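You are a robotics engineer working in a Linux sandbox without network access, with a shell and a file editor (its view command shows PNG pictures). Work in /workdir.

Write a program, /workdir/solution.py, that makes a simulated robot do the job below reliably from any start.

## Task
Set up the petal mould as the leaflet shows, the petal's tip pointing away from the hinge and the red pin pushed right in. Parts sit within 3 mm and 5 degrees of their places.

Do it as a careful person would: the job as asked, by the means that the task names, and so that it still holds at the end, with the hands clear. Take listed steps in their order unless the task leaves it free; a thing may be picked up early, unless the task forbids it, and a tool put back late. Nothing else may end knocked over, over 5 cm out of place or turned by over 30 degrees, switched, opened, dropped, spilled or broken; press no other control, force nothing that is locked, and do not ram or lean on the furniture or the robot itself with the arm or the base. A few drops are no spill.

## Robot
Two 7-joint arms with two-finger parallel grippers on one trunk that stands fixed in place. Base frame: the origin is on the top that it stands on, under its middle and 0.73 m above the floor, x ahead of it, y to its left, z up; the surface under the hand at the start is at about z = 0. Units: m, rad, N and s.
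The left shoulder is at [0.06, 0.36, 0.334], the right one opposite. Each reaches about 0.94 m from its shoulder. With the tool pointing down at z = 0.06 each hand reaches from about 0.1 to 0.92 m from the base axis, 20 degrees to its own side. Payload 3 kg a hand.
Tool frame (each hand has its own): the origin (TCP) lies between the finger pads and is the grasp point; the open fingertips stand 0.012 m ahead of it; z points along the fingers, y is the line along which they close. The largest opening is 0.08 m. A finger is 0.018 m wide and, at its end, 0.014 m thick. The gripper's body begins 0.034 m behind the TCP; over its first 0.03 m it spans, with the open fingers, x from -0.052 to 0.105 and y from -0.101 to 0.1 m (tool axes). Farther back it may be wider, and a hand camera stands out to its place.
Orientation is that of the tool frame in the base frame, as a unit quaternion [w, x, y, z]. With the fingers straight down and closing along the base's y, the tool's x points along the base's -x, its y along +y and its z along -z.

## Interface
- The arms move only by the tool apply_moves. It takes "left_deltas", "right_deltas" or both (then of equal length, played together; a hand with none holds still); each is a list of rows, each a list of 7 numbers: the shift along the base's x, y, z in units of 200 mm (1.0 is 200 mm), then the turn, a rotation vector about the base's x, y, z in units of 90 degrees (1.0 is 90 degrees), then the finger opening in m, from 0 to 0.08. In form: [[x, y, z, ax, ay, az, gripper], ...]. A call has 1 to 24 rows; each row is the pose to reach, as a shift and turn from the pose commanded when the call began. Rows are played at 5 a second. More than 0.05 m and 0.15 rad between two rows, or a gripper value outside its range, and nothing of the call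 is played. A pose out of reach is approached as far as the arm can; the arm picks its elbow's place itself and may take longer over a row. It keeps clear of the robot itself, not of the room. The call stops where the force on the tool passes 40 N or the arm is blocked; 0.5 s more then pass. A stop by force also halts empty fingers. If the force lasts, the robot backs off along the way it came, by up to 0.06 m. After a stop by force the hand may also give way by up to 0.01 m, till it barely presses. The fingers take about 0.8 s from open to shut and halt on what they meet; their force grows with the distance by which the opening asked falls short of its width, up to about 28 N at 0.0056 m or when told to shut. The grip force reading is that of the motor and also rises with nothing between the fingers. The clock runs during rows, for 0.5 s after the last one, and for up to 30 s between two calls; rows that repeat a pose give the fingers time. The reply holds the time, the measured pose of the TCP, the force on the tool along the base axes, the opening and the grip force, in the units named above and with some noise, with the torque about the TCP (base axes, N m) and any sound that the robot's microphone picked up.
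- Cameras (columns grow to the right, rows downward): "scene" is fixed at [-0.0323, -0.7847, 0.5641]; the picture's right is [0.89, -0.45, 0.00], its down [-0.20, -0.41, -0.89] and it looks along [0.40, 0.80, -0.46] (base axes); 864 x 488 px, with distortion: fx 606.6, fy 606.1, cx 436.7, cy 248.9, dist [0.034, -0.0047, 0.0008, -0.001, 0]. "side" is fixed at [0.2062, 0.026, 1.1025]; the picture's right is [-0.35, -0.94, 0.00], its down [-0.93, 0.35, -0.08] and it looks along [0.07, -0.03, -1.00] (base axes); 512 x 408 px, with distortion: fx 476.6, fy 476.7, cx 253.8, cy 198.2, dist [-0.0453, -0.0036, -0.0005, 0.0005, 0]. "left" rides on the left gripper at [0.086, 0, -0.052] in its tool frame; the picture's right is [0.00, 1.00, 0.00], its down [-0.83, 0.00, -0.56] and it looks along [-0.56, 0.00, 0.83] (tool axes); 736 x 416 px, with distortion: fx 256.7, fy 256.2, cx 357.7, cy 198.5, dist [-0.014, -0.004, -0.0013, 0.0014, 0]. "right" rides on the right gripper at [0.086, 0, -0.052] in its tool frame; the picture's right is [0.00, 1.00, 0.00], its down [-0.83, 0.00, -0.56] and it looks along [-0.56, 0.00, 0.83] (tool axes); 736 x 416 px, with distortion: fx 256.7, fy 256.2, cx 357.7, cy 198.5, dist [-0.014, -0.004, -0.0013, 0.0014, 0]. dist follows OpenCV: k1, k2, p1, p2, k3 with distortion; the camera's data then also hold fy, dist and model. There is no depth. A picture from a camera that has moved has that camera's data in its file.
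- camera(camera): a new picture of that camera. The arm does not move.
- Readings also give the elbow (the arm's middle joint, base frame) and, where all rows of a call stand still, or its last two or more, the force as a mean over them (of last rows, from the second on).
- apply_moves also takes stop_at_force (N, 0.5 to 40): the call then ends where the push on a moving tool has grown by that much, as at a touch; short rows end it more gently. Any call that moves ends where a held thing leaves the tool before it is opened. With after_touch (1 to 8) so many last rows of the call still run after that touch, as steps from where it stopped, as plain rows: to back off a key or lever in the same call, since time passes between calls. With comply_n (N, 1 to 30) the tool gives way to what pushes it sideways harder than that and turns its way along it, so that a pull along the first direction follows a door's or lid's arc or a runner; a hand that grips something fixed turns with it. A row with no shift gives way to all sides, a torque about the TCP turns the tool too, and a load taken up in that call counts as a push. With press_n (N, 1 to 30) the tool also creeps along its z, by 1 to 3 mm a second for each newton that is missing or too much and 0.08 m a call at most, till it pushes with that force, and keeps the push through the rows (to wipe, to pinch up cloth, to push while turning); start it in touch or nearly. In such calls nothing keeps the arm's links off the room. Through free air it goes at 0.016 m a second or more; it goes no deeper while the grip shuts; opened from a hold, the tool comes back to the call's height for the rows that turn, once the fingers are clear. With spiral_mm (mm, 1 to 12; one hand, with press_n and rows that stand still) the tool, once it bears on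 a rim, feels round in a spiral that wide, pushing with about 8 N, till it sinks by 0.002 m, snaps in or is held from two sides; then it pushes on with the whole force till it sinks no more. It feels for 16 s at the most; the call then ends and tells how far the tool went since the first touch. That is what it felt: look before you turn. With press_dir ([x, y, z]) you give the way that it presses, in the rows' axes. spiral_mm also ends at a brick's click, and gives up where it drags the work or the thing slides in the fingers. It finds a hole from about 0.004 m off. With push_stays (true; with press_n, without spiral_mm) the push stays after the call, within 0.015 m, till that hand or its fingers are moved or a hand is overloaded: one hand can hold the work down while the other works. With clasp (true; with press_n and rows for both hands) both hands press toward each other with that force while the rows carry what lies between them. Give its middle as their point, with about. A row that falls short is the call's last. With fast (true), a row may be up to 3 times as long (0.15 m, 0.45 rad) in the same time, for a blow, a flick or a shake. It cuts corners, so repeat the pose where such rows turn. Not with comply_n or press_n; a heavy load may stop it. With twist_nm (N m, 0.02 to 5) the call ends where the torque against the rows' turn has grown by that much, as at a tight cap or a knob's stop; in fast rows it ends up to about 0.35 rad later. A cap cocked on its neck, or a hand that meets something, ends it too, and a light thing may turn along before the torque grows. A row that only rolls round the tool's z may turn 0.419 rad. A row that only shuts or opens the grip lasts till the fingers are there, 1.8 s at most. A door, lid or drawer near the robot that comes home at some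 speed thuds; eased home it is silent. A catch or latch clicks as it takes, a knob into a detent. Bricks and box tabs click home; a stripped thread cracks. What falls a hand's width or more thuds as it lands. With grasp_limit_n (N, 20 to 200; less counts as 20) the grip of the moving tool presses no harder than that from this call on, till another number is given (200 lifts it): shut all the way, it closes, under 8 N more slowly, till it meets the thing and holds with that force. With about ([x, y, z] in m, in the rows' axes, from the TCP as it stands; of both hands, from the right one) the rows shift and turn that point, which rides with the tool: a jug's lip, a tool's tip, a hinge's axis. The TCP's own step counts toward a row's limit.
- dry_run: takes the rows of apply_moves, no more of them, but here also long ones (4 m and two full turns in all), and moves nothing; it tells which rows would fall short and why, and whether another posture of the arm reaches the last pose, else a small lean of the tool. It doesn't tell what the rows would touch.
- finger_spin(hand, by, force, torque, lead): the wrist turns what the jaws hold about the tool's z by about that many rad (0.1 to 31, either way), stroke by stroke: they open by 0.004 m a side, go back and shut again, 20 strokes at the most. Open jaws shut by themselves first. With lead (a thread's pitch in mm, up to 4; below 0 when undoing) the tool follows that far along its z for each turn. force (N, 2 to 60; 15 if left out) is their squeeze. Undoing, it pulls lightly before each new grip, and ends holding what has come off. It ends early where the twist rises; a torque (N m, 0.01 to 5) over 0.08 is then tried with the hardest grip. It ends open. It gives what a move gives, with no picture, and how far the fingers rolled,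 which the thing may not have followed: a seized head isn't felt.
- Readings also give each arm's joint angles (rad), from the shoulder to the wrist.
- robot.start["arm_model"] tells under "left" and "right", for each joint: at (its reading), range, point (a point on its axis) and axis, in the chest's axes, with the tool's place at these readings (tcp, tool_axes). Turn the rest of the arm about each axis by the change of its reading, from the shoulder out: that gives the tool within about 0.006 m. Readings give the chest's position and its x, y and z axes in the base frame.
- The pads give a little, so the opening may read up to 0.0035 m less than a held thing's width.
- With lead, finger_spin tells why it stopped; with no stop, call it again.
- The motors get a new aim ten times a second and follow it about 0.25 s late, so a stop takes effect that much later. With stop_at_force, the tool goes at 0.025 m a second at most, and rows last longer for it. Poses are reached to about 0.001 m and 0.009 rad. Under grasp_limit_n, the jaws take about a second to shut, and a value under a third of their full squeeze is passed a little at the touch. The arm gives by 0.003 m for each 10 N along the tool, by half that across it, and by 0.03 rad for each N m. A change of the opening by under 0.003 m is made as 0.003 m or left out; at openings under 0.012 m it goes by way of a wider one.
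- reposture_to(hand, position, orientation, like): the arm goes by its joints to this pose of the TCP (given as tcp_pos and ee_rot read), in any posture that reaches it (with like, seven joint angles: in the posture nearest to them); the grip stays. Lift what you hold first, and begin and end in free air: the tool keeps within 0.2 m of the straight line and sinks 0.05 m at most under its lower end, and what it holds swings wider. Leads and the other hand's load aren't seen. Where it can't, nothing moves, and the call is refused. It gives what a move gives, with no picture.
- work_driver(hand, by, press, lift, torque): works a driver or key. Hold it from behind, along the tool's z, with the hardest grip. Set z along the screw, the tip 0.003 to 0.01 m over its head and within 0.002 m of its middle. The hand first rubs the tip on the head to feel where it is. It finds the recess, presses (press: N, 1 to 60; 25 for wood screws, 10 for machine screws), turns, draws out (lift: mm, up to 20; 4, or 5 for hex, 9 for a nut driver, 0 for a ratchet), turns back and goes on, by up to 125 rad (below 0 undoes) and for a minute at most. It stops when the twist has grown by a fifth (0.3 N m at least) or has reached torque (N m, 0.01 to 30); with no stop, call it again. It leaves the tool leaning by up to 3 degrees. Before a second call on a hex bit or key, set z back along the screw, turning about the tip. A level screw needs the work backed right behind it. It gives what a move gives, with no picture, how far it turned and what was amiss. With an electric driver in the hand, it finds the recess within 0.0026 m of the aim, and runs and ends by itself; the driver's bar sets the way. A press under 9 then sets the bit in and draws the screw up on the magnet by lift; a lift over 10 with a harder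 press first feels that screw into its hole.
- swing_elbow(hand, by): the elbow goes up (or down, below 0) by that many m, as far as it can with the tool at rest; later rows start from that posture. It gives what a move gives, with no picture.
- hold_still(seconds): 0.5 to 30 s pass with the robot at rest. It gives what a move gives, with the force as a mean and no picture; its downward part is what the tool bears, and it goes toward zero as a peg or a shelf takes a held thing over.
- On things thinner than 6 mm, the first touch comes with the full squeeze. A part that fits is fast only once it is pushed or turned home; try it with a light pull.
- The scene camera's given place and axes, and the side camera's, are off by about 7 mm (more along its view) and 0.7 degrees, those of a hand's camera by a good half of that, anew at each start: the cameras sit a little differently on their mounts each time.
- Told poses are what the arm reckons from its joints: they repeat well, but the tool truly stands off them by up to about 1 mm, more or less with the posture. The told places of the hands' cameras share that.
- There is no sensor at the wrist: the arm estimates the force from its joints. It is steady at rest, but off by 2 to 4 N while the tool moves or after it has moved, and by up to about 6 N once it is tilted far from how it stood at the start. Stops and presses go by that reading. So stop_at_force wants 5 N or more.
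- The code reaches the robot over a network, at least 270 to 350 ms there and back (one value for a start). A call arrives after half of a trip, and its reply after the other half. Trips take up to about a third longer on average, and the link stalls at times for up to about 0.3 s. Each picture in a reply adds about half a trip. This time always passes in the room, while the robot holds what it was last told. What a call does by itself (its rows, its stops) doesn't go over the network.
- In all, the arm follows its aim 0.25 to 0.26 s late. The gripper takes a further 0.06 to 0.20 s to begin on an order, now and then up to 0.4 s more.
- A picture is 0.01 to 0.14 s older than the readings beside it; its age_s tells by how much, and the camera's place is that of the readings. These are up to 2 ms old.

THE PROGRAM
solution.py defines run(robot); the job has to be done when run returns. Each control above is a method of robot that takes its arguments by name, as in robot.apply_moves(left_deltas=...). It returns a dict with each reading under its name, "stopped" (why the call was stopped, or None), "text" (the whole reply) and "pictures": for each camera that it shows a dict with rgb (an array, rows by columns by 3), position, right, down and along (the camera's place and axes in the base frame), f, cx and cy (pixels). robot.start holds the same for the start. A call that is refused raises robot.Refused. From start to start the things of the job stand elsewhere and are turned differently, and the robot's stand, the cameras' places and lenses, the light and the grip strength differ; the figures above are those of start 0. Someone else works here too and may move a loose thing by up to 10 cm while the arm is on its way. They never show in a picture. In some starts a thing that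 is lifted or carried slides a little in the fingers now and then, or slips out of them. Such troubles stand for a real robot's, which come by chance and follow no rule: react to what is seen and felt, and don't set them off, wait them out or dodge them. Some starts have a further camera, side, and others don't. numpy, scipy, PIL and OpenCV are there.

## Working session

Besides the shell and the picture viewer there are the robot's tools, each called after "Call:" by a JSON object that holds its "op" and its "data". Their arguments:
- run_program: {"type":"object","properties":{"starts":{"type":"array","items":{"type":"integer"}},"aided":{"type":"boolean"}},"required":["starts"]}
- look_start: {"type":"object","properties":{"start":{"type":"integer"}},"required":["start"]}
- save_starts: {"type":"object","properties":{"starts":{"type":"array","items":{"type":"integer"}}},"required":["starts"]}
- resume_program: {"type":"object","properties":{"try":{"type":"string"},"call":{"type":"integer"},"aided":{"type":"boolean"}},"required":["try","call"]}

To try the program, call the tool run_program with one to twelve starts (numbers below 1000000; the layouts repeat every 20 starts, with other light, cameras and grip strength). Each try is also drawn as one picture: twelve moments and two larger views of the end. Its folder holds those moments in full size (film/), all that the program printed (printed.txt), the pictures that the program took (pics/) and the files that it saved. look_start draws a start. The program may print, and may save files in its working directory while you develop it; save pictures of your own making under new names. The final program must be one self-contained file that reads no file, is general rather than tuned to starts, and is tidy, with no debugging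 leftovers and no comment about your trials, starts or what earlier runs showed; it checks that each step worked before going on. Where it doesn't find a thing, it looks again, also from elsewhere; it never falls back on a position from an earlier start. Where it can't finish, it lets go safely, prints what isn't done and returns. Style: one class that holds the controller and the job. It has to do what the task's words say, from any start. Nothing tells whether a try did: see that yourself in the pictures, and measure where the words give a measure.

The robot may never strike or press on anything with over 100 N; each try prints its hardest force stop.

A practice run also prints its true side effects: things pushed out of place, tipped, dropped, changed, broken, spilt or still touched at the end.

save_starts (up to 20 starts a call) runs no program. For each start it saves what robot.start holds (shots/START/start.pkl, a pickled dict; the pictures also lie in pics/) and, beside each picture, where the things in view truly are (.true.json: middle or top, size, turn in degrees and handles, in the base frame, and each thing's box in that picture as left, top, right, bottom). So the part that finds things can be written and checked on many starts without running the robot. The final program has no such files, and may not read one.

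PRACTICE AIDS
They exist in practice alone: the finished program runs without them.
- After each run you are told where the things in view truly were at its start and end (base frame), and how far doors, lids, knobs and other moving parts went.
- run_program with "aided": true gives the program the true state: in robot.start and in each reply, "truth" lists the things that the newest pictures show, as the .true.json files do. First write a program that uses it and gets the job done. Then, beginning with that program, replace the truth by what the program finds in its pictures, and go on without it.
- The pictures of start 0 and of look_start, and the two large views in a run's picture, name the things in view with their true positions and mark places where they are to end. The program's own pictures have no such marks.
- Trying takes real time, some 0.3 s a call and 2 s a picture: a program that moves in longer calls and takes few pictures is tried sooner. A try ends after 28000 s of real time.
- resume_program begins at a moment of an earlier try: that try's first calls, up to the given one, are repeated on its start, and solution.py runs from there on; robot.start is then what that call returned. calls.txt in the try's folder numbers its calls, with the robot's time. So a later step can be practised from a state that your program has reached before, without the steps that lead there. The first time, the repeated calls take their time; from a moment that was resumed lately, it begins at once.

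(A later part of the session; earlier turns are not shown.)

```bash
cd /workdir && cat src/c_job.py | head -420
```

```text
# ---------------------------------------------------------------- the parts' seats and grips

SIDES = {"left": 1, "right": -1}
OTHER = {"left": "right", "right": "left"}
OPEN = 0.08
NEARBY = 0.08       # a loose part nearer than this to another may be in its way
AT_STATION = (0.3, -0.55, -0.3, 2.6, -0.15, 1.2, 0.1)      # joint angles that keep the elbow tucked in
WALLS = block((730, 750, -700, 620, 0, 400), (100, 750, 600, 620, 0, 400))      # y from the work's middle


def grips(width, tips, headings, shifts, leans=(0,), aside=0, cost=0.0):
    """Tool poses in a part's frame, each with its width and cost. The first of the tips and shifts is the best.

    tips: heights of the fingers' lowest corner. shifts: along the part, towards the camera's side.
    """
    found = []
    for tip, heading, shift, lean in product(tips, headings, shifts, leans):
        height = tip + 12 * np.cos(lean * DEG) + 9.5 * abs(np.sin(lean * DEG))
        found.append(SimpleNamespace(
            pose=yawed(heading * DEG) @ tool_pose(np.array([shift, aside, height]) * MM, 0, lean * DEG), width=width * MM, rough=False,
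            cost=cost + 0.02 * abs(tip - tips[0]) + 0.01 * abs(shift - shifts[0]) + 0.02 * abs(lean)))
    return found


def seat(place, way_out, holds, spare_holds=(), presses=(), spins=(0,), yaw=0.0):
    """A part's place on the base, the move that frees it of its guides, and how it can be held.

    spare_holds: grips that only serve to move it aside. presses: the fingertips on its top, to drag it by.
    spins: turns about the vertical that leave it as it is.
    """
    return SimpleNamespace(pose=yawed(yaw, np.array(place) * MM), way_out=np.array(way_out) * MM, grips=holds,
                           all_grips=[*holds, *spare_holds], presses=presses,
                           spins=[yawed(spin * DEG) for spin in spins])


def presses_on(top, across=(0,), roll=0):
    """The fingertips set on a face of a part, which lies on top after a roll about the part's X axis."""
    found = grips(30, (top,), (90, 270), across, (0, 20, -20))
    for press in found:
        press.pose = pose(turn=(-roll * DEG, 0, 0)) @ press.pose
    return found


ROUND, ENDS, ALONG = range(0, 360, 15), (0, 180), (0, 14, -14, 26, -26)
SEATS = {
    "grid": seat((5, 0, 20), (0, 0, 30), grips(56, (-2.5, 0.8), ENDS, ALONG, (0, 10)),
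                 grips(56, (0.8,), ENDS, (40, -40), cost=0.5), presses_on(8), ENDS),
    "sieve": seat((5, 0, 28), (0, 0, 22), grips(56, (0.8,), ENDS, ALONG + (-30,)),
                  grips(56, (0.8,), ENDS, (40, -40), cost=0.5), presses_on(6), ENDS),
    "deckle": seat((5, 0, 34), (0, 0, 16), grips(56, (4,), ENDS, ALONG, (0, 10)),
                   grips(56, (4,), ENDS, (0, 20, -20, 45, -45), (0, -10), cost=0.5)
                   + grips(6.5, (4,), ENDS, (0,), aside=24.8, cost=1) + grips(6.5, (4,), ENDS, (0,), aside=-24.8, cost=1)
                   + grips(14.4, (4,), (90,), (0,), aside=62.8, cost=1.3)
                   + grips(14.4, (4,), (270,), (0,), aside=-62.8, cost=1.3), presses_on(20, (24, -24))),
    "plunger": seat((5, 0, 34), (0, 0, 26), grips(18, (29,), ROUND, (0,), (0, 10))),
    "lever": seat((-7.6, 0, 82), (0, 0, 32), grips(16, (3,), ENDS, (38, 50, 26), (0, 10)),
                  grips(16, (3,), ENDS, (0, -25, 55, -55, 75, -75), cost=0.3),
                  presses_on(20) + presses_on(8, (10, -10), 90) + presses_on(8, (10, -10), -90)),
    "pin": seat((-99.7, -4.5, 92), (0, -50, 0), grips(18, (-8,), (0,), (-25.5,)),
                grips(18, (-8,), (180,), (24,), cost=0.5), yaw=np.pi / 2),
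    "weight": seat((85.4, 0, 101.3), (0, 0, 30), grips(44, (4,), ROUND, (0,)), spins=ROUND),
}
SUPPORTS = block((-51, -39, -17, 17, -10, 0), (39, 51, -17, 17, -10, 0))
STANDS = {"grid": SUPPORTS, "sieve": SUPPORTS, "pin": block((-12, 25, -9, 9, -18, 3))}
LEVER_HOLE, LEVER_PEG = np.array([-92, 0, 10]) * MM, np.array([93, 0, 42]) * MM


def resting(shape, grip, width):
    """The most upright pose, from its place on the board, in which a gripped part can be set down."""
    upward, fingers = -grip[:3, 2], hand_model(round(width, 2)).sparse
    turn = unit(np.cross(upward, (0, 0, 1))) * np.arccos(np.clip(upward[2], -1, 1))
    for share in np.linspace(0, 1, 11):
        slant = pose(turn=share * turn)
        tool, low = slant @ grip, lowest(shape.sparse, slant)
        if tilt_of(tool) > 135 * DEG and lowest(fingers, tool) > low - 3 * MM:
            break
    return raised(slant, shape.sparse[:, 2].min() - low)


def pinched(points, normals, x, tips):
    """Where fingers at an x, with their tips at a z, would close on the points: (middle, width, bite), or None."""
    zone = (np.abs(points[:, 0] - x) < 8 * MM) & (points[:, 2] < tips)
    points, normals, contacts = points[zone], normals[zone], []
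    for side in (1, -1):
        touching = side * points[:, 1] > (side * points[:, 1]).max() - 0.6 * MM
        facing = ((side * normals[..., 1] > 0.8) & (np.abs(normals[..., 0]) < 0.25)).any(1)
        on_pad = points[touching & facing & (points[:, 2] > tips - 0.021)]
        if not len(on_pad):
            return None
        contacts.append(np.r_[on_pad[:, :2].mean(0), on_pad[:, 2].min()])
    along, width, deeper = contacts[0] - contacts[1]
    bite = tips - max(contacts[0][2], contacts[1][2])
    if 5 * MM < width < 0.07 and np.hypot(along, deeper) < 0.45 * width and bite > 2.5 * MM:
        return (contacts[0][1] + contacts[1][1]) / 2, width, bite
    return None


def rough_grips(shape, lying):
    """Grips worked out from its shape for a part that lies awkwardly. They only serve to move it aside."""
    level_axes = [np.arctan2(axis[1], axis[0]) for axis in lying[:3, :3].T if abs(axis[2]) < 0.7]
    found = []
    for turn, lean in product(range(0, 360, 30), (0, 20, -20, 40, -40)):
        frame = inverse(lying) @ tool_pose(carried(lying, shape.points.mean(0)), level_axes[0] + turn * DEG, lean * DEG)
        points = carried(inverse(frame), shape.points)
        normals = np.stack([shape.face1, shape.face2], axis=1) @ frame[:3, :3]
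        for x in np.arange(points[:, 0].min() + 3 * MM, points[:, 0].max(), 7 * MM):
            top = points[np.abs(points[:, 0] - x) < 8 * MM, 2].min()
            for tips in top + np.array((4, 6, 9, 13, 17, 21, 26, 32)) * MM:
                if pinch := pinched(points, normals, x, tips):
                    y, width, bite = pinch
                    grip = frame @ pose((x, y, tips - 12 * MM))
                    cost = 10 * abs(x) + 0.012 * abs(lean) + 0.15 * max(0, 8 - bite / MM)
                    cost += 0.04 * max(0, tilt_of(resting(shape, grip, width)) / DEG - 25)
                    found.append(SimpleNamespace(pose=grip, width=width, rough=True, cost=cost))
    return found


def backing(grip):
    """The tool's move, in its own axes, that takes the open fingers off a part."""
    return pose((0, 0, -0.04)) if grip.rough else inverse(grip.pose) @ raised(grip.pose, 0.04)


def any_hand(holds, hands):
    """The ways to take a part by one of the grips with one of the hands."""
    ways = [SimpleNamespace(hand=hand, grip=grip, merit=-grip.cost, spot=None, drag=None)
            for hand, grip in product(hands, holds)]
    return sorted(ways, key=lambda way: -way.merit)


# ---------------------------------------------------------------- the arms' reach

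def wrist(hand, tool):
    """The camera's heading counted through the wrist's range, and the turn left to the range's nearer end."""
    middle = np.arctan2(tool[1, 3] - 0.36 * SIDES[hand], tool[0, 3] - 0.06) + (180 - 45 * SIDES[hand]) * DEG
    off = wrapped(yaw_of(tool) - middle)
    return middle + off, 164 * DEG - abs(off)


def ease(hand, tool):
    """How comfortably an arm takes a pose: below 0 if it can't, 1 at the most."""
    x, y, _ = carried(tool, np.array([0, 0, -0.207]))
    radius = np.hypot(x - 0.06, y - 0.36 * SIDES[hand])
    return min(1.0, (wrist(hand, tool)[1] - 6 * DEG) / (25 * DEG), (radius - 0.29) / 0.02, (0.76 - radius) / 0.2)


def tween(hand, a, b, shares):
    """Poses between two tool poses, turning the way that the wrist allows."""
    headings = np.array([wrist(hand, end)[0] for end in (a, b)])
    tilts = np.array([turn_of(inverse(tool_pose((0, 0, 0), heading)) @ end) for heading, end in zip(headings, (a, b))])
    places = np.array([a[:3, 3], b[:3, 3]])
    return [tool_pose(mix @ places, mix @ headings) @ pose(turn=mix @ tilts) for mix in np.c_[1 - shares, shares]]


def steps_between(hand, a, b, stride, turn):
    angle = max(abs(wrist(hand, b)[0] - wrist(hand, a)[0]), apart(a, b)[1])
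    return max(1, int(np.ceil(max(apart(a, b)[0] / stride, angle / turn))))


def at_least(frame, height):
    return raised(frame, max(0.0, height - frame[2, 3]))


def show(frame):  #dev
    return str(np.round(np.r_[frame[:3, 3] / MM, turn_of(frame) / DEG], 1).tolist())  #dev


def grade(r):  #dev
    return f"rank {r.rank:.2f} e {r.edges:.2f} c {r.colour:.2f} s {r.share:.2f}"  #dev


class PetalMould:
    """Drives both arms through the leaflet's steps."""

    def __init__(self, robot):
        self.robot, self.reply = robot, robot.start
        self.aimed = {hand: self.tool(hand) for hand in SIDES}
        self.opening = dict.fromkeys(SIDES, OPEN)
        self.mount = dict.fromkeys(SIDES, np.eye(4))
        self.blue = dict.fromkeys(SIDES, np.array([67.0, 88.0, 113.0]))
        self.middle = 0.03          # y of the work's middle
        self.board = None           # the board's least and greatest x and y
        self.where = {}             # poses of the things that lie about
        self.seated = {}            # poses on the base of the parts that are in place
        self.stands = {}            # what the raised parts rest on
        self.held = None            # the part in the fingers: name, hand, pose in the tool, where it lay
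        self.tried = []             # the parts that have been gone for, each with the way to hold it
        self.studies = 0            # how often a part without a way to take it has been looked at
        self.logfile = open("log.txt", "w", buffering=1)  #dev
        self.count = 0  #dev
        self.shots = []  #dev

    def log(self, *words):  #dev
        print(f"[{self.count} {self.reply['clock']:.0f}s]", *words, file=self.logfile)  #dev

    def shot(self, view, *items):  #dev
        import pickle  #dev
        self.shots.append((view.number, view.camera, view.opening, items, view.tool))  #dev
        pickle.dump(self.shots, open("shots.pkl", "wb"))  #dev

    def save_state(self):  #dev
        import pickle  #dev
        pickle.dump({k: getattr(self, k) for k in "aimed opening mount blue middle board where seated stands count".split()}, open(f"state{self.count}.pkl", "wb"))  #dev
        self.log("state saved")  #dev

    # ------------------------------------------------------------ moving

    def tool(self, hand):
        frame = pose(self.reply[hand + "_tcp_pos"])
        frame[:3, :3] = Rotation.from_quat(np.roll(self.reply[hand + "_ee_rot"], -1)).as_matrix()
        return frame

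    def width(self, hand):
        return self.reply[hand + "_gripper_width"]

    def play(self, hand, poses, **options):
        """Plays tool poses as one call. True if nothing stopped it."""
        start = self.aimed[hand]
        rows = [np.r_[(goal[:3, 3] - start[:3, 3]) / 0.2, turn_of(goal @ inverse(start)) / (np.pi / 2),
                      self.opening[hand]].tolist() for goal in poses]
        self.reply = self.robot.apply_moves(**{hand + "_deltas": rows}, **options)
        self.count += 1  #dev
        self.log("  move", hand, len(rows), show(self.tool(hand)), "err", show(pose(self.tool(hand)[:3, 3] - poses[-1][:3, 3], turn_of(self.tool(hand) @ inverse(poses[-1])))), "F", self.reply[hand + "_force"], "w", self.reply[hand + "_gripper_width"], "q", np.round(self.reply[hand + "_joint angles"], 2).tolist(), "elbow", np.round(np.array(self.reply[hand + "_elbow"]) * 1000).astype(int).tolist(), ";", self.reply["stopped"] or "")  #dev
        for line in self.reply["text"].split("\n"):  #dev
            if not line.startswith(("clock", "left_", "right_", "chest", "stopped", "left joints", "right joints", "hardest press", "stops so far", "head pan")):  #dev
                self.log("   TEXT", line[:300])  #dev
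        arrived = not self.reply["stopped"] and near(self.tool(hand), poses[-1], 3 * MM, 2 * DEG)
        self.aimed[hand] = poses[-1] if arrived else self.tool(hand)
        return not self.reply["stopped"]

    def glide(self, hand, goal, **options):
        """A straight move that starts and ends gently. True if it got there."""
        start = self.aimed[hand]
        pieces = -(-steps_between(hand, start, goal, 0.032, 0.12) // 21)
        for stop in tween(hand, start, goal, np.arange(1, pieces + 1) / pieces):
            count = min(steps_between(hand, self.aimed[hand], stop, 0.032, 0.12), 21) + 2
            rise = np.arange(1, count + 1)
            shares = np.cumsum(np.minimum(np.minimum(rise, rise[::-1]), 3))
            poses = tween(hand, self.aimed[hand], stop, np.r_[shares / shares[-1], 1])
            if not self.play(hand, poses, **options) or not near(self.tool(hand), stop, 5 * MM, 3 * DEG):
                return False
        return True

    def set_fingers(self, hand, opening):
        self.opening[hand] = round(min(opening, OPEN), 3)
        self.play(hand, [self.aimed[hand]])

    def reposture(self, hand, tool, like):
        """Goes to a pose by the joints, from a safe height. That undoes the elbow's drift. True if it got there."""
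        if self.aimed[hand][2, 3] < 0.2 and not self.glide(hand, at_least(self.aimed[hand], 0.21)):
            return False
        try:
            self.reply = self.robot.reposture_to(
                hand=hand, position=tool[:3, 3].tolist(), like=list(like),
                orientation=np.roll(Rotation.from_matrix(tool[:3, :3]).as_quat(), 1).tolist())
        except self.robot.Refused as refusal:  #dev
            self.log("reposture refused", refusal)  #dev
        #final except self.robot.Refused:
            return False
        self.aimed[hand] = self.tool(hand)
        self.count += 1  #dev
        self.log("  reposture", hand, show(inverse(tool) @ self.tool(hand)), "q", np.round(self.reply[hand + "_joint angles"], 2).tolist(), ";", self.reply["stopped"] or "")  #dev
        for line in self.reply["text"].split("\n"):  #dev
            if "leant" in line or "heard" in line:  #dev
                self.log("   TEXT", line[:300])  #dev
        return near(self.tool(hand), tool, 5 * MM, 2 * DEG)

    def things(self, *without):
        """(shape, pose) of all that is known to lie about or to sit on the base."""
        poses = {**self.where, **{name: self.where["base"] @ on for name, on in self.seated.items()}}
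        return [(SHAPES[name], frame) for name, frame in poses.items() if name not in without]

    def obstacles(self, *without):
        """The things, their stands and the walls; a part that is left out takes the stand under it along."""
        stands = [stand for name, stand in self.stands.items()
                  if not (name in without and name in self.where and near(stand[1], self.where[name], 0.01, np.inf))]
        return self.things(*without) + stands + [(WALLS, pose((0, self.middle, 0)))]

    def headroom(self, points, frame):
        """Least height of posed points over the board, or over the table beside it."""
        points, (low, high) = carried(frame, points), self.board
        on_board = ((points[:, :2] > low - 8 * MM) & (points[:, :2] < high + 8 * MM)).all(1)
        return (points[:, 2] - BOARD * on_board).min()

    def is_free(self, hand, stops, margin):
        obstacles = self.obstacles() + [(hand_model(OPEN), self.tool(OTHER[hand]))]
        riders = [(hand_model(round(self.width(hand), 2)), np.eye(4))]
        if self.held:
            riders.append((SHAPES[self.held.name], self.held.pose))
        for a, b in zip(stops, stops[1:]):
            for tool in tween(hand, a, b, np.linspace(0, 1, steps_between(hand, a, b, 0.015, 0.12) + 1)):
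                if any(clearance(shape, tool @ on, obstacles, margin) < margin for shape, on in riders):
                    return False
        return True

    def travel(self, hand, goal):
        """Up, across and down to a pose, by the lowest way that is free. True if it got there."""
        q, other = self.reply[hand + "_joint angles"], OTHER[hand]
        if abs(q[2]) > 1.2 and apart(self.aimed[hand], goal)[0] > 0.15:
            self.log("NOTE elbow", hand, q)  #dev
            self.glide(hand, at_least(self.aimed[hand], 0.24))
            self.reposture(hand, self.aimed[hand], (q[0] + q[2], q[1] * np.cos(q[2]), 0, q[3], 0, q[5], q[6]))
        if clearance(hand_model(OPEN), raised(goal, 0.09), [(hand_model(OPEN), self.tool(other))]) < 0.025:
            self.glide(other, pose((0, 0.14 * SIDES[other], 0)) @ self.station(other))
        start, margin = self.aimed[hand], 0.012 if self.held else 0.02
        if not self.is_free(hand, [goal, raised(goal, 0.09)], 0.002):
            self.log("no way down", hand, show(goal))  #dev
            return False
        if self.held and DROPS and self.drop_now(hand, goal):  #dev
            return False  #dev
        for height in np.arange(min(start[2, 3], goal[2, 3]), 0.36, 0.015):
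            a, b = at_least(start, height), at_least(goal, height)
            halfway = tween(hand, a, b, np.array([0.5]))[0]
            inward = pose((min(0.0, 0.38 - halfway[0, 3]), 0, 0))
            for stops in ([a, b], [a, inward @ halfway, b]):
                if self.is_free(hand, stops, margin):
                    return all(near(self.aimed[hand], stop, MM, DEG / 2) or self.glide(hand, stop)
                               for stop in stops + [goal])
        self.log("no way", hand, show(goal))  #dev
        return False

    def drop_now(self, hand, goal):  #dev
        if not hasattr(self, "rng"):  #dev
            self.rng, self.dropped = np.random.default_rng(int(abs(self.mount["left"][0, 3]) * 1e7)), {}  #dev
        name = self.held.name  #dev
        if getattr(self, "dropping", False) or self.dropped.get(name, 0) >= 1 or self.rng.random() > DROPS or apart(self.aimed[hand], goal)[0] < 0.06:  #dev
            return False  #dev
        self.dropped[name] = 1  #dev
        self.dropping = True  #dev
        share = self.rng.uniform(0.3, 1.0)  #dev
        self.travel(hand, at_least(tween(hand, self.aimed[hand], goal, np.array([share]))[0], goal[2, 3] * min(1, share + 0.2)))  #dev
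        self.dropping = False  #dev
        self.log("NOTE dropping", name, show(self.tool(hand) @ self.held.pose))  #dev
        self.set_fingers(hand, min(OPEN, self.held.width + 0.012))  #dev
        self.play(hand, [self.aimed[hand]] * 3)  #dev
        return True  #dev

    def station(self, hand):
        return tool_pose((0.38, self.middle + 0.31 * SIDES[hand], 0.28), np.pi, 15 * DEG)

    def withdraw(self):
        """Takes both hands to their stations, the one nearer to the other's side first."""
        for hand in sorted(SIDES, key=lambda hand: (self.aimed[hand][1, 3] - self.middle) * SIDES[hand]):
            station = self.station(hand)
            if not near(self.aimed[hand], station, 5 * MM, 2 * DEG) and not self.reposture(hand, station, AT_STATION):
                self.travel(hand, station)
            if self.opening[hand] < OPEN:
                self.set_fingers(hand, OPEN)

    # ------------------------------------------------------------ seeing

    def look(self, hand):
        picture = self.robot.camera(camera=hand)["pictures"][hand]
        view = make_view(picture, self.tool(hand), self.width(hand), self.mount[hand], self.blue[hand])
        self.blue[hand] = view.blue
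        self.count += 1  #dev
        view.number, view.opening = self.count, self.width(hand)  #dev
        return view

    def spot(self, name, views, anywhere=False, together=False):
        """Looks for a thing, near its last place or anywhere, and notes where it lies. True if it shows.

        together: all the views show it, which tells how high it lies.
        """
        groups = [views] if together else [[view] for view in views]
        riders = {part: (SHAPES[part], on) for part, on in self.seated.items() if name == "base"}
        others, last = self.things(name, *riders), self.where.get(name)
        around = None if anywhere else last
        results = [result for group in groups for result in search(group, name, others, last, around, riders.values())]
        if name in SEATS and self.board is not None and all(result.rank < 0.58 for result in results):
            results += [result for group in groups for result in search_askew(group, name, others, around)]
        for r in best_first(results)[:1]:  #dev
            self.log("spot", name, r.view.number, show(r.pose), grade(r), "MOVED" if last is not None and not near(r.pose, last, 0.008, 3) else "")  #dev
            self.shot(r.view, (name, r.pose))  #dev
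        if all(result.rank < FOUND for result in results):
            return False
        self.where[name] = best_first(results)[0].pose
        return True

    def confirm(self, name, views):
        """True if a thing plainly shows where it was last seen."""
        for view in views:
            seen = fit([view], SHAPES[name], self.where[name], SEATED * 2, self.things(name), spans=(3, 2, 1.5))
            if seen.rank > 0.62 and near(seen.pose, self.where[name], 3 * MM, 3 * DEG):
                return True
        return False

    def survey(self):
        """Takes both hands to their stations and finds all that still lies about."""
        self.withdraw()
        views = [self.look(hand) for hand in SIDES]
        missing = [name for name in LOOKS if name not in self.seated and not (
            name in self.where and (self.confirm(name, views) or self.spot(name, views))
            or self.spot(name, views, anywhere=True))]
        for name in missing:
            if name in SEATS and name in self.where and not self.covered(name):
                del self.where[name]
        return views

    def covered(self, name):
        """True if another loose part has come to lie on a part."""
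        return any(self.gap(name, self.where[name], other) < 3 * MM for other in SEATS if other in self.where and other != name)

    def find(self, name):
        """Looks for a missing thing from further places. True if it is known where it lies."""
        viewpoints = ((0.33, 0.05, 0.22, 90), (0.42, 0.12, 0.22, 180), (0.40, 0.45, 0.28, 90), (0.38, 0.25, 0.2, 135))
        for (x, y, z, heading), (hand, side) in product(viewpoints, SIDES.items()):
            if name in self.where:
                break
            self.log("NOTE looking for", name)  #dev
            if self.travel(hand, tool_pose((x, self.middle + y * side, z), heading * side * DEG, 15 * DEG)):
                self.spot(name, [self.look(hand)], anywhere=True)
            self.withdraw()
        return name in self.where

    def calibrate_hand(self, hand):
        """Finds how a hand's camera sits on its mount, from three views of the base."""
        for _ in range(3):
            views = [self.look(hand)]
```

```bash
cd /workdir && sed -n 420,740p src/c_job.py
```

```text
            views = [self.look(hand)]
            self.spot("base", views)
            x, y = self.where["base"][:2, 3]
            for goal in (tool_pose((x + 0.015, y, 0.17), np.pi, 10 * DEG),
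                         tool_pose((x, y, 0.17), np.pi - SIDES[hand] * np.pi / 2)):
                self.travel(hand, goal)
                views.append(self.look(hand))
            mount, base, quality = calibrate(views, SHAPES["base"], flattened(self.where["base"], (0,)))
            self.log("calibrated", hand, show(mount), show(base), round(quality, 2))  #dev
            self.withdraw()
            if quality > 0.68:
                self.mount[hand], self.where["base"] = mount, base
                return
        raise RuntimeError(f"the {hand} camera could not be calibrated")

    def prepare(self):
        for hand in SIDES:
            self.glide(hand, at_least(pose((0.38 - self.aimed[hand][0, 3], 0, 0)) @ self.aimed[hand], 0.28))
        self.survey()
        if not self.find("base"):
            raise RuntimeError("the mould's base was not found")
        self.middle = self.where["base"][1, 3]
        self.withdraw()
        for hand in SIDES:
            self.calibrate_hand(hand)
        self.board = board_extent(self.survey())
        self.log("board", self.board)  #dev
        for name in LOOKS:
            self.find(name)
        self.stands = {name: (stand, self.where[name]) for name, stand in STANDS.items() if name in self.where}

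    def see_base(self, view, slack=3.0):
        """Measures the base anew, which may be `slack` mm off. True if enough of it shows where it was."""
        others = self.things("base")
        if self.held:
            others.append((SHAPES[self.held.name], view.tool @ self.held.pose))
        start, loose = flattened(self.where["base"], (0,)), slack_of((slack, slack, 0.3), (0.03, 0.03, slack / 3))
        result = fit([view], SHAPES["base"], start, loose, others)
        if result.edges < 0.76 and slack > 0.5:
            rivals = [fit([view], SHAPES["base"], pose(nudge) @ start, loose, others, (4, 3, 2, 1.5)) for nudge in NUDGES]
            result = max([result] + rivals, key=lambda rival: rival.edges + 0.04 * (rival is result))
        self.log("base", view.number, show(result.pose), grade(result))  #dev
        self.shot(view, ("base", result.pose))  #dev
        good = result.edges > 0.55 and result.share > 0.1
        if good:
            self.where["base"] = result.pose
        return good

    def see_lever(self, view):
        """Measures the hinged lever, which has a little play from side to side."""
        base, others = self.where["base"], self.things("lever") + [(SHAPES["weight"], view.tool @ self.held.pose)]
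        result = fit([view], SHAPES["lever"], base @ self.seated["lever"], slack_of((1, 0.5, 0.5), (0.1, 0.2, 1.5)),
                     others, pivot=pose(LEVER_HOLE))
        self.log("lever", view.number, show(inverse(self.goal("lever")) @ result.pose), grade(result))  #dev
        self.shot(view, ("lever", result.pose))  #dev
        if result.rank > FOUND:
            self.seated["lever"] = inverse(base) @ result.pose

    def see_held(self, view):
        """Measures how the part sits in the fingers. True if it shows there."""
        held = self.held
        result = fit_gripped(view, SHAPES[held.name], held.pose, self.things())
        seen = inverse(view.tool) @ result.pose
        self.log("held", view.number, "slid", show(seen @ inverse(held.pose)), grade(result))  #dev
        self.shot(view, (held.name, result.pose))  #dev
        if result.edges > 0.45:
            held.pose = seen
        return result.edges > 0.45

    # ------------------------------------------------------------ choosing a grip

    def merit(self, hand, tool, opening, *without, margin=0.003):
        """How good a place for a gripping hand this is: below 0 if it is none, 2 at the most."""
        comfort = min(ease(hand, tool), ((tool[1, 3] - self.middle) * SIDES[hand] + 0.2) / 0.1)
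        if comfort < 0:
            return comfort
        shape = hand_model(round(min(opening, OPEN), 3))
        room = (clearance(shape, tool, self.obstacles(*without), margin + 0.009) - margin) / 0.009
        return room if room < 0 else room + comfort

    def goal(self, name):
        return self.where["base"] @ SEATS[name].pose

    def way_out(self, name):
        """The move, in the base's axes, that frees a part of its guides. The weight's peg goes with the lever."""
        if name != "weight":
            return SEATS[name].way_out
        astray = carried(self.seated["lever"], LEVER_PEG) - carried(SEATS["lever"].pose, LEVER_PEG)
        return SEATS[name].way_out + astray * (1, 1, 0)

    def off_seat(self, name, frame):
        """How far a pose is from the part's seat: along the way out, across it, and in angle."""
        offset = carried(inverse(self.where["base"]), frame[:3, 3]) - SEATS[name].pose[:3, 3]
        direction = unit(SEATS[name].way_out)
        angle = min(apart(self.goal(name) @ spin, frame)[1] for spin in SEATS[name].spins)
        return offset @ direction, np.linalg.norm(np.cross(offset, direction)), angle

    def in_guides(self, name, frame):
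        along, across, _ = self.off_seat(name, frame)
        return -5 * MM < along < np.linalg.norm(SEATS[name].way_out) - 5 * MM and across < 0.01

    def ways_in(self, name):
        """The ways to hold a part as it is put in its seat."""
        goal = self.where["base"] @ pose(3 * MM * unit(SEATS[name].way_out)) @ SEATS[name].pose
        ways, known = [], {}
        for hand, grip in product(SIDES, SEATS[name].grips):
            options = []
            for spin in SEATS[name].spins:
                tool = goal @ spin @ grip.pose
                key = (hand, (np.round(tool, 5) + 0.0).tobytes())
                if key not in known:
                    known[key] = self.merit(hand, tool, grip.width + 0.010, name, *self.seated)
                options.append((known[key], (inverse(self.where["base"]) @ tool)[0, 0], spin))
            merit, _, spin = max(options, key=lambda option: option[:2])
            if merit >= 0:
                ways.append(SimpleNamespace(hand=hand, grip=grip, spin=spin, merit=merit - grip.cost))
        return sorted(ways, key=lambda way: -way.merit)

    def grip_pose(self, lying, grip, opening):
        """Where the tool grips a part, with its fingertips kept clear of the board."""
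        tool = lying @ grip.pose
        return raised(tool, max(0.0, 0.8 * MM - self.headroom(hand_model(opening).sparse, tool)))

    def best_pick(self, name, lying, ways):
        """The best of the ways to hold a part that can also take it where it lies, or None."""
        under = self.seated if self.in_guides(name, lying) else ()
        best, top = None, -np.inf
        for way, (spare, cost) in product(ways, ((0.016, 0.0), (0.008, 0.5))):
            if way.merit + 2 - cost <= top:
                continue
            opening = round(min(way.grip.width + spare, OPEN), 3)
            tool = self.grip_pose(lying, way.grip, opening)
            if tilt_of(tool) < 130 * DEG or not near(tool, lying @ way.grip.pose, (1.5 if way.grip.rough else 2.5) * MM, np.inf):
                continue
            if way.grip.rough:
                merit = self.merit(way.hand, tool, opening, margin=0.5 * MM)
            else:
                merit = self.merit(way.hand, tool, opening, name, *under)
            total = way.merit + merit - cost - self.staleness(name, way)
            if merit >= 0 and total > top and self.merit(way.hand, tool @ backing(way.grip), opening) >= 0:
                best, top = SimpleNamespace(**{**vars(way), "opening": opening, "merit": total}), total
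        return best

    def staleness(self, name, way):
        """The cost of a way to take a part that has been tried more than once."""
        tries = sum((part, old.hand) == (name, way.hand) and near(old.grip.pose, way.grip.pose, 0.02, 15 * DEG)
                    for part, old in self.tried)
        return 0.5 * max(0, tries - 1)

    def free_spots(self, name, around):
        """Poses on the board with room about them, the nearest to a pose first."""
        shape, (low, high) = SHAPES[name], self.board
        places = spots(np.arange(low[0], high[0], 0.02), np.arange(low[1], high[1], 0.02), (BOARD - shape.sparse[:, 2].min(),))
        for place in sorted(places, key=lambda place: np.linalg.norm(place - around[:3, 3])):
            for yaw in np.arange(0, 360, 30) * DEG:
                frame = yawed(yaw, place)
                outline = carried(frame, 0.8 * shape.sparse)[:, :2]
                if ((outline > low) & (outline < high)).all() and clearance(shape, frame, self.things(name)) > 0.025 \
                        and clearance(shape, frame, self.stands.values()) > 0.008:
                    yield frame

    def gap(self, name, frame, other):
        return clearance(SHAPES[name], frame, [(SHAPES[other], self.where[other])], NEARBY)

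    def way_aside(self, name, hands, away_from=None):
        """A way to carry a part to a spot from which it can be put in its seat, or None."""
        lying, ways_in = self.where[name], self.ways_in(name)
        picks = [self.best_pick(name, lying, [way]) for way in any_hand(SEATS[name].all_grips, hands)]
        picks = sorted(filter(None, picks), key=lambda way: -way.merit)
        best, top = None, -np.inf
        for frame in self.free_spots(name, lying) if picks and ways_in else ():
            cost = 5 * apart(frame, lying)[0]
            if picks[0].merit + 2 + ways_in[0].merit + 2 - cost < top + 0.5:
                break
            if away_from:
                gap = self.gap(name, frame, away_from)
                if gap < min(NEARBY, self.gap(name, lying, away_from) + 0.025):
                    continue
                cost += 30 * (NEARBY - gap)
            later = self.best_pick(name, frame, ways_in)
            way = later and self.best_pick(name, frame, picks)
            if way and way.merit + later.merit - cost - 0.1 * apart(frame, lying)[1] > top:
                best, top = way, way.merit + later.merit - cost - 0.1 * apart(frame, lying)[1]
                best.spot = frame
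        return best

    def slides(self, name):
        """The level moves that take a part further into nothing, the shortest first."""
        shape, lying, things = SHAPES[name], self.where[name], self.obstacles(name)
        gaps = [clearance(shape, lying, [thing], 3 * MM) - MM for thing in things]
        directions = [yawed(yaw_of(lying) + heading * DEG)[:3, 0] for heading in range(0, 360, 30)]
        for distance in np.arange(0.01, 0.125, 0.01):
            directions = [direction for direction in directions if all(
                clearance(shape, pose(distance * direction) @ lying, [thing], 3 * MM) >= gap for thing, gap in zip(things, gaps))]
            yield from (distance * direction for direction in directions)

    def way_to_drag(self, name, hands):
        """A way to draw a part over the board, by its top, to where it can be gripped, or None."""
        shape, lying, (low, high) = SHAPES[name], self.where[name], self.board
        presses = [way for way in any_hand(SEATS[name].presses, hands) if tilt_of(lying @ way.grip.pose) > 155 * DEG]
        if not presses or lowest(shape.sparse, lying) > BOARD + 6 * MM:
            return None
        if tilt_of(lying) < 45 * DEG:
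            level, holds = flattened(lying, (0,)), self.ways_in(name) + any_hand(SEATS[name].all_grips, SIDES)
        else:
            level, holds = lying, any_hand(rough_grips(shape, lying), SIDES)[:30]
        best, top = None, -np.inf
        for move in self.slides(name):
            spot = pose(move) @ level
            if not ((spot[:2, 3] > low) & (spot[:2, 3] < high)).all() or clearance(shape, spot, self.obstacles(name)) < 0.006:
                continue
            later = self.best_pick(name, spot, holds)
            for way in presses if later else ():
                worth = later.merit - 15 * np.linalg.norm(move) + way.merit - self.staleness(name, way)
                if worth + 2 <= top:
                    continue
                tool = raised(lying @ way.grip.pose, 0.004)
                merit = min(self.merit(way.hand, pose(share * move) @ tool, way.grip.width, name) for share in (0, 0.5, 1))
                if merit >= 0 and worth + merit > top:
                    best, top = SimpleNamespace(**{**vars(way), "opening": way.grip.width, "drag": move}), worth + merit
        return best

    def way_to_move(self, name, hands, away_from=None):
        """A way to bring a part to where it is easier to take: by one of its grips, by dragging, or however it can be."""
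        lying = self.where[name]
        return (self.way_aside(name, hands, away_from) or self.way_to_drag(name, hands)
                or self.best_pick(name, lying, any_hand(rough_grips(SHAPES[name], lying), hands)))

    def hinderers(self, name):
        """The fewest loose parts without which a part could be moved, or else all that lie near it."""
        where = self.where
        gaps = {other: self.gap(name, where[name], other) for other in SEATS if other in where and other != name}
        neighbours = sorted((other for other in gaps if gaps[other] < NEARBY), key=gaps.get)
        for group in (group for count in (1, 2) for group in combinations(neighbours, count)):
            self.where = {other: frame for other, frame in where.items() if other not in group}
            way = self.way_to_move(name, SIDES)
            self.where = where
            if way:
                return group
        return neighbours

    # ------------------------------------------------------------ handling a part

    def holds(self):
        return abs(self.width(self.held.hand) - self.held.width + 1.5 * MM) < 3.5 * MM

    def study(self, name, hand, heading):
        """Looks at a part twice from close above it. True if it shows."""
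        shape, lying = SHAPES[name], self.where[name]
        tool = tool_pose((*lying[:2, 3], carried(lying, shape.sparse)[:, 2].max()), heading, 10 * DEG)
        beside = max((tool @ pose((0, shift, 0)) for shift in (0.05, -0.05)), key=lambda stop: ease(hand, stop) - stop[0, 3])
        views = [self.look(hand) for stop in (beside, tool) if self.travel(hand, self.over(hand, stop))]
        return bool(views) and self.spot(name, views, together=True)

    def approach(self, name, plan):
        """Goes over a part and studies it. The way to take it from there, or None.

        plan: gives the best way to take the part as it now lies, with one of the given hands.
        """
        way = plan(SIDES)
        if way is None:
            place = self.where[name][:3, 3]
            sides = sorted(product(SIDES, np.arange(4) * np.pi / 2),
                           key=lambda side: -self.merit(side[0], tool_pose(place + (0, 0, 0.12), side[1], 10 * DEG), OPEN))
            self.studies += 1
            self.log("NOTE study", name)  #dev
            self.study(name, *sides[self.studies % 3])
            return None
        for _ in range(3):
            hand, tool = way.hand, self.where[name] @ way.grip.pose
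            self.tried.append((name, way))
            self.log("way", name, hand, show(way.grip.pose), way.opening, round(way.merit, 2), "ROUGH" * way.grip.rough)  #dev
            way = self.study(name, hand, yaw_of(tool)) and plan([hand])
            if not way:
                break
            if near(tool, self.where[name] @ way.grip.pose, 0.12, 70 * DEG):
                return way
        return None

    def over(self, hand, tool):
        """The lowest free pose that is well above a pose."""
        tool = raised(tool, 0.075)
        while tool[2, 3] < 0.25 and not self.is_free(hand, [tool, tool], 0.015):
            tool = raised(tool, 0.01)
        return tool

    def drag(self, name, way):
        """Draws a part along under the fingertips."""
        hand, tool = way.hand, self.where[name] @ way.grip.pose
        self.log("NOTE drag", name, np.round(way.drag / MM))  #dev
        self.set_fingers(hand, way.opening)
        if not self.travel(hand, raised(tool, 0.03)):
            return
        self.glide(hand, raised(tool, -0.004), stop_at_force=5)
        strokes = int(np.ceil(np.linalg.norm(way.drag) / 0.04))
        for _ in range(strokes):
            shares = np.clip(np.linspace(-0.1, 1, 23), 0, 1) / strokes
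            if not self.play(hand, [pose(share * way.drag) @ self.aimed[hand] for share in shares],
                             press_n=5, press_dir=[0, 0, -1]):
                break
            self.aimed[hand] = self.tool(hand)
        self.where[name] = pose((*(self.tool(hand) - tool)[:2, 3], 0)) @ self.where[name]
        self.glide(hand, raised(self.aimed[hand], 0.04))

    def pick(self, name, way):
        """Grips and lifts a part. True if it is in the fingers."""
        hand, grip = way.hand, way.grip
        self.set_fingers(hand, way.opening)
        tool = self.grip_pose(self.where[name], grip, way.opening)
        if not self.travel(hand, tool @ backing(grip)):
            return False
        self.glide(hand, tool, stop_at_force=8)
        view = self.look(hand)
        seen = fit([view], SHAPES[name], self.where[name], slack_of((2, 2, 1), (0.5, 0.5, 1)), self.things(name))
        self.log("check", view.number, show(inverse(self.where[name]) @ seen.pose), grade(seen))  #dev
        self.shot(view, (name, seen.pose))  #dev
        tool = self.grip_pose(seen.pose, grip, way.opening)
        if seen.edges > 0.5 and near(self.tool(hand), tool, 4 * MM, 4 * DEG):
            self.where[name] = seen.pose
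            if not near(self.tool(hand), tool, 1.3 * MM, 1.5 * DEG):
                self.glide(hand, tool, stop_at_force=8)
```

```bash
cd /workdir && sed -n 740,1010p src/c_job.py; cat t_dig.py; cat t_plan.py
```

```text
                self.glide(hand, tool, stop_at_force=8)
            self.set_fingers(hand, 0.0)
            self.held = SimpleNamespace(name=name, hand=hand, width=self.width(hand) + 1.5 * MM,
                                        lay=seen.pose, pose=inverse(self.tool(hand)) @ seen.pose)
            gripped = abs(self.held.width - grip.width) < (0.3 * grip.width if grip.rough else 3.5 * MM)
            clear = self.drawn_out() if self.in_guides(name, seen.pose) else raised(self.aimed[hand], 0.02)
            if gripped and self.glide(hand, clear) and self.holds():
                del self.where[name]
                return True
            self.held = None
            self.set_fingers(hand, way.opening)
        self.glide(hand, self.aimed[hand] @ backing(grip))
        return False

    def let_go(self):
        """Opens the fingers a little and lifts them off the part."""
        held, self.held = self.held, None
        self.where[held.name] = self.tool(held.hand) @ held.pose
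        self.set_fingers(held.hand, held.width + 0.010)
        self.glide(held.hand, raised(self.aimed[held.hand], 0.04))

    def put_down(self, frame):
        """Sets the held part down at a pose, or lets go if it has slipped. False if it is still in the fingers."""
        held = self.held
        if self.holds() and self.merit(held.hand, frame @ inverse(held.pose), held.width + 0.008, held.name, margin=0) < 0:
            return False
        if self.holds() and self.travel(held.hand, raised(frame, 0.025) @ inverse(held.pose)):
            self.see_held(self.look(held.hand))
            if self.glide(held.hand, raised(frame, 0.02) @ inverse(held.pose), stop_at_force=6):
                self.glide(held.hand, raised(frame, -1.5 * MM) @ inverse(held.pose), stop_at_force=6)
        elif self.holds():
            return False
        self.let_go()
        return True

    def put_aside(self):
        """Sets the held part down on a free spot, by choice a handy one, or else on what is right below it."""
        held = self.held
        slant = resting(SHAPES[held.name], inverse(held.pose), held.width)
        ways, now = self.ways_in(held.name), self.tool(held.hand) @ held.pose

        def worth(frame):
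            here = self.merit(held.hand, frame @ slant @ inverse(held.pose), held.width + 0.01, held.name)
            later = here >= 0 and self.best_pick(held.name, frame, ways)
            return here + (later.merit if later else 0) - 5 * apart(frame, now)[0] if here >= 0 else -np.inf

        frames = sorted(islice(self.free_spots(held.name, now), 200), key=worth, reverse=True)
        self.log("NOTE put aside", held.name, show(slant), frames and show(frames[0]))  #dev
        if not any(self.put_down(frame @ slant) for frame in frames[:20]):
            self.glide(held.hand, raised(self.aimed[held.hand], BOARD - self.aimed[held.hand][2, 3]), stop_at_force=6)
            self.let_go()

    def put_back(self):
        """Sets the held part down where it lay, if that was a steady place."""
        lay = self.held.lay
        if not self.holds():
            self.let_go()
        elif tilt_of(lay) > 8 * DEG or lay[2, 3] > BOARD + 0.02 or not self.put_down(lay):
            self.put_aside()

    def aim(self, spin, offset):
        """The tool's pose that puts the held part at an offset, in the base's axes, from its seat."""
        return self.where["base"] @ pose(offset) @ SEATS[self.held.name].pose @ spin @ inverse(self.held.pose)

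    def drawn_out(self):
        """The tool's pose that draws the held part straight back out of its guides."""
        name, hand = self.held.name, self.held.hand
        out, along = SEATS[name].way_out, self.off_seat(name, self.tool(hand) @ self.held.pose)[0]
        return pose(self.where["base"][:3, :3] @ (out - along * unit(out))) @ self.aimed[hand]

    def line_up(self, spin):
        """Measures the base from beside it, then brings the held part in front of its guides."""
        name, hand = self.held.name, self.held.hand
        beside = SEATS[name].way_out + ((0, -0.01, 0.03) if name == "pin" else (0, 0.075, 0.03))
        for _ in range(3):
            if not self.travel(hand, self.aim(spin, beside)):
                return False
            view = self.look(hand)
            if not self.see_held(view):
                return False
            if self.see_base(view):
                break
            self.spot("base", [self.look(either) for either in SIDES], anywhere=True)
        else:
            return False
        gap = 0.008 * unit(SEATS[name].way_out)
        if not self.travel(hand, self.aim(spin, self.way_out(name) + gap)):
            return False
        for _ in range(3):
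            view = self.look(hand)
            if not self.see_held(view):
                return False
            self.see_base(view, slack=0.4)
            if name == "weight":
                self.see_lever(view)
            out = self.way_out(name)
            self.log("off", show(inverse(self.aim(spin, out) @ self.held.pose) @ view.tool @ self.held.pose))  #dev
            steady = near(view.tool, self.aim(spin, out + gap), 2.5 * MM, 1.5 * DEG)
            if not self.glide(hand, self.aim(spin, out if steady else out + gap)):
                return False
            if steady:
                return True
        return False

    def insert(self, spin):
        """Puts the held part in its seat. True if it went all the way, or the pin through both cheeks."""
        name, hand = self.held.name, self.held.hand
        for _ in range(3):
            if not self.line_up(spin):
                return False
            overshoot = -(0.3 if name == "pin" else 1.2) * MM * unit(SEATS[name].way_out)
            self.glide(hand, self.aim(spin, overshoot), stop_at_force=8)
            if not self.holds():
                return False
            view = self.look(hand)
            if name != "pin":
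                self.see_held(view)
            self.see_base(view, slack=1.0)
            short = self.off_seat(name, view.tool @ self.held.pose)[0]
            self.log("short", np.round(np.array(self.off_seat(name, view.tool @ self.held.pose)) / (MM, MM, DEG), 1))  #dev
            if short < (10 if name == "pin" else 2) * MM:
                return True
            if not self.glide(hand, self.drawn_out()):
                return False
        return False

    def press_pin(self):
        """Pinches the pin home between its head and the far cheek, so that the loose base takes no push."""
        pinches = {(hand, heading): tool_pose(np.array([-86.4, -10, 92]) * MM, heading * DEG)
                   for hand, heading in product(SIDES, (-5, 175))}
        hand, heading = max(pinches, key=lambda key: min(ease(key[0], self.where["base"] @ pinches[key]), 0.3) - key[1] / 3600)
        pinch = pinches[hand, heading]
        self.withdraw()
        if not self.travel(hand, self.where["base"] @ raised(pinch, 0.06)) or not self.see_base(self.look(hand)):
            return hand
        self.glide(hand, self.where["base"] @ raised(pinch, 0.035))
        if self.glide(hand, self.where["base"] @ pinch, stop_at_force=8):
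            self.see_base(self.look(hand))  #dev
            self.set_fingers(hand, 0.0)
            self.play(hand, [self.aimed[hand]] * 3)
            self.log("pinched", self.width(hand), self.reply[hand + "_grip_force"])  #dev
            self.see_base(self.look(hand))  #dev
            self.set_fingers(hand, OPEN)
        self.glide(hand, raised(self.aimed[hand], 0.04))
        return hand

    def inspect(self, name, hand):
        """Looks at a part from above the mould. True if it sits in its seat."""
        heading = yaw_of(self.where["base"]) + (np.pi if hand == "left" else 0)
        height = max(0.135, self.goal(name)[2, 3] + 0.07)
        place = self.goal(name)[:3, 3] * (1, 1, 0) + (0, 0, height)
        if self.opening[hand] < OPEN:
            self.set_fingers(hand, OPEN)
        if not self.travel(hand, tool_pose(place, heading, 10 * DEG)):
            return False
        view = self.look(hand)
        if not self.see_base(view):
            return False
        shape, others = SHAPES[name], self.things(name)
        home = fit([view], shape, self.goal(name), SEATED, others, spans=(3, 2, 1.5))
        starts = [self.where[name] @ doubt for doubt in LOOKS[name].doubts]
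        rivals = [fit([view], shape, start, slack_of((2, 2, 2), (1, 1, 2)), others) for start in starts]
        seen = max([home] + rivals, key=lambda result: result.rank + 0.03 * (result is home))
        along, across, angle = self.off_seat(name, seen.pose)
        self.log("inspect", name, view.number, show(inverse(self.goal(name)) @ seen.pose), grade(seen), [round(r.rank, 2) for r in [home] + rivals])  #dev
        self.shot(view, (name, seen.pose))  #dev
        if seen.rank < FOUND:
            return False
        self.where[name] = seen.pose
        if name == "pin":
            sits = -3 * MM < along < 0.7 * MM and across < 4 * MM
        else:
            sits = -4 * MM < along < 2 * MM and across < 2.5 * MM and angle < (9 if name == "weight" else 3) * DEG
        if sits:
            self.seated[name] = inverse(self.where["base"]) @ self.where.pop(name)
        return sits

    def settle(self, name, hand):
        """Checks a part that is in its guides, and presses a proud pin home. True if it sits in its seat."""
        for _ in range(3):
            if not self.in_guides(name, self.where[name]) or self.inspect(name, hand):
                break
            along, across, _ = self.off_seat(name, self.where[name])
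            if name != "pin" or along > 0.018 or across > 4 * MM:
                break
            hand = self.press_pin()
        return name in self.seated

    # ------------------------------------------------------------ the job

    def move(self, name, plan):
        """Tries to bring a part to where it is easier to take. False if the plan has no way to."""
        if plan(SIDES) is None:
            return False
        way = self.approach(name, plan)
        if way and way.drag is not None:
            self.drag(name, way)
        elif way and self.pick(name, way):
            self.log("aside", name, way.spot is not None and show(way.spot))  #dev
            if way.spot is None or not self.put_down(way.spot):
                self.put_aside()
        return True

    def make_room(self, name):
        """Moves a part that can't be taken to its seat as it lies, or else what hinders that."""
        if not self.move(name, partial(self.way_to_move, name)):
            any(self.move(other, partial(self.way_to_move, other, away_from=name)) for other in self.hinderers(name))

    def bring(self, name, ways, first):
        """One attempt to take a part to its seat, or else to where it is easier to take."""
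        def plan(hands):
            return self.best_pick(name, self.where[name], [way for way in ways if way.hand in hands])

        way = plan(SIDES)
        if first and way and way.merit < ways[0].merit + 0.7 and self.move(name, partial(self.way_aside, name)):
            return
        way = self.approach(name, plan)
        if way is None:
            if plan(SIDES) is None:
                self.make_room(name)
        elif self.pick(name, way):
            if self.insert(way.spin):
                self.let_go()
                self.settle(name, way.hand)
            else:
                self.put_back()

    def fit_part(self, name):
        for attempt in range(16):
            self.save_state()  #dev
            if not self.find(name):
                raise RuntimeError(f"the {name} was not found")
            ways = self.ways_in(name)
            if not ways:
                raise RuntimeError(f"neither hand can reach the seat of the {name}")
            if not self.settle(name, ways[0].hand):
                self.bring(name, ways, first=attempt == 0)
            self.survey()
            if name in self.seated:
                return
        raise RuntimeError(f"the {name} could not be put in")

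    def work(self):
        try:
            if RESUME:  #dev
                import pickle  #dev
                vars(self).update(pickle.load(open(RESUME, "rb")))  #dev
                self.survey()  #dev
            else:  #dev
                self.prepare()  #dev
            #final self.prepare()
            for name in SEATS:
                if name not in self.seated:
                    self.fit_part(name)
        except (RuntimeError, self.robot.Refused) as trouble:
            print(f"Stopped: {trouble}. Not in place:", ", ".join(name for name in SEATS if name not in self.seated))
            if self.held:
                self.put_back()
            self.withdraw()


RESUME = None  #dev
DROPS = 0  #dev


def run(robot):
    PetalMould(robot).work()
from dev import *
import sys
from t_plan import R
def load(f):
    j=PetalMould(R()); vars(j).update(pickle.load(open(f,'rb'))); j.tool=lambda h: j.station(h)
    j.stands={n:(STANDS[n],T) for n,(s,T) in j.stands.items()}
    return j
def desc(w,j,n):
    t=j.where[n]@w.grip.pose
    return f'{w.hand} tcp {np.round(t[:3,3]*1000)} head {np.degrees(yaw_of(t)):.0f} tilt {180-np.degrees(tilt_of(t)):.0f} w {w.grip.width*1000:.0f} o {w.opening*1000:.0f} m {w.merit:.1f}'+' ROUGH'*w.grip.rough
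if __name__=='__main__':
  for a in sys.argv[1:]:
    f=a if a.endswith('pkl') else sorted(glob.glob(f'runs/{a}/state*.pkl'),key=lambda f:int(f.split('state')[1][:-4]))[-1]
    j=load(f); n=[n for n in SEATS if n not in j.seated][0]; done=[]
    def approach(o,plan):
        w=plan(SIDES); s='   '+o+' '+desc(w,j,o)
        if hasattr(w,'spin'): done.append(1); s+=' IN'
        elif w.drag is not None: s+=f' DRAG {np.round(w.drag*1000)}'; j.where[o]=flattened(pose(w.drag)@j.where[o],(0,))
        elif w.spot is not None: s+=f' TO {np.round(show(w.spot))}'; j.where[o]=w.spot
        else: s+=' rest %.0f'%np.degrees(tilt_of(resting(M[o],w.grip.pose,w.grip.width))); j.where[o]=next(j.free_spots(o,j.where[o]))
        print(s,'%.0fs'%(time.time()-t))
    j.approach=approach
    print(f,n,np.round(show(j.where[n])))
    for k in range(6):
        t=time.time()
        try: j.bring(n,j.ways_in(n),False)
        except RuntimeError as e: print('   !!',e); break
        if done: break
from dev import *
import sys
from multiprocessing import Pool
class R: start={'clock':0,**{h+'_tcp_pos':[0,0,0] for h in SIDES},**{h+'_ee_rot':[0,0,1,0] for h in SIDES}}
def job(i):
    j=PetalMould(R()); T=truth(i); j.where=dict(T); j.middle=T['base'][1,3]
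    j.tool=lambda h: j.station(h)
    j.stands={name: (box, j.where[name]) for name, box in STANDS.items()}
    j.board=np.array([[0.187,j.middle-0.408],[0.513,j.middle+0.398]])
    return j
def desc(w): return f'{w.hand[0]} h{np.degrees(yaw_of(w.grip.pose)):.0f} x{w.grip.pose[0,3]*1000:.0f} z{w.grip.pose[2,3]*1000:.0f} l{np.degrees(np.arcsin(w.grip.pose[2,0])):.0f} o{w.opening*1000:.0f} m{w.merit:.1f}'
def one(i):
    j=job(i); out=[]; t=time.time()
    for n in SEATS:
        done=[]
        def pick(o,plan):
            w=plan(SIDES)
            if getattr(w,'spot',None) is not None:
                out.append(f'ASIDE {o} {desc(w)}'); j.where[o]=w.spot
            elif not hasattr(w,'spin'): out.append('ROUGH '+o)
            else:
                done.append(1)
                if w.merit<2.4: out.append(f'{o} {desc(w)}')
        j.approach=pick
        for k in range(4):
            try: j.bring(n,j.ways_in(n),k==0)
            except RuntimeError as e: out.append('!!'+str(e)); break
            if done: break
        else: out.append('NOT '+n)
        j.seated[n]=SEATS[n].pose; del j.where[n]
    return f'{i} '+' | '.join(out)+f' {time.time()-t:.0f}s'
if __name__=='__main__':
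    with Pool(4) as p:
        for s in p.imap(one,range(20)): print(s)
```

```bash
cd /workdir && sed -i "s/w=plan(SIDES); s='   '+o/w=plan(SIDES)\n        if w is None: print('   study',o); return None\n        s='   '+o/" t_dig.py && sed -i "s/            w=plan(SIDES)$/            w=plan(SIDES)\n            if w is None: out.append('STUDY '+o); return None/" t_plan.py && (time python3 t_plan.py) 2>&1 | tail -30; ls runs | tail -20
```

```text
0 ASIDE sieve r h0 x40 z13 l0 o72 m2.6 | STUDY deckle | ASIDE deckle l h0 x0 z16 l0 o72 m4.0 10s
1 STUDY deckle | ASIDE deckle l h0 x0 z16 l0 o72 m4.0 2s
2 ASIDE plunger l h15 x0 z42 l10 o34 m2.8 10s
3 STUDY deckle | ASIDE deckle l h0 x0 z16 l0 o72 m4.0 | STUDY lever | ASIDE lever r h180 x-38 z15 l0 o32 m4.0 4s
4  1s
5 STUDY lever | ASIDE lever r h180 x-38 z15 l0 o32 m4.0 | pin r h0 x-26 z4 l0 o34 m2.4 2s
6 STUDY deckle | ASIDE deckle l h180 x-26 z16 l0 o72 m3.7 5s
7  1s
8 STUDY grid | ASIDE deckle l h90 x-63 z16 l0 o30 m2.7 17s
9  1s
10 STUDY deckle | ASIDE deckle l h0 x0 z16 l0 o72 m4.0 2s
11  1s
12 STUDY lever | ASIDE lever r h180 x-38 z15 l0 o32 m4.0 | pin r h0 x-26 z4 l0 o34 m2.4 2s
13 ASIDE deckle l h180 x0 z16 l0 o72 m4.0 2s
14  2s
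15  1s
16  2s
17  1s
18 STUDY deckle | ASIDE deckle l h180 x-14 z16 l0 o72 m3.9 2s
19  1s

real	0m24.444s
user	0m40.663s
sys	0m0.095s
015_start55
016_start60
016_start62
016_start63
016_start67
017_start28
017_start37
017_start38
017_start39
017_start45
017_start72
018_start72
019_start39
019_start45
019_start52
019_start72
020_start60
020_start62
020_start63
020_start67
```

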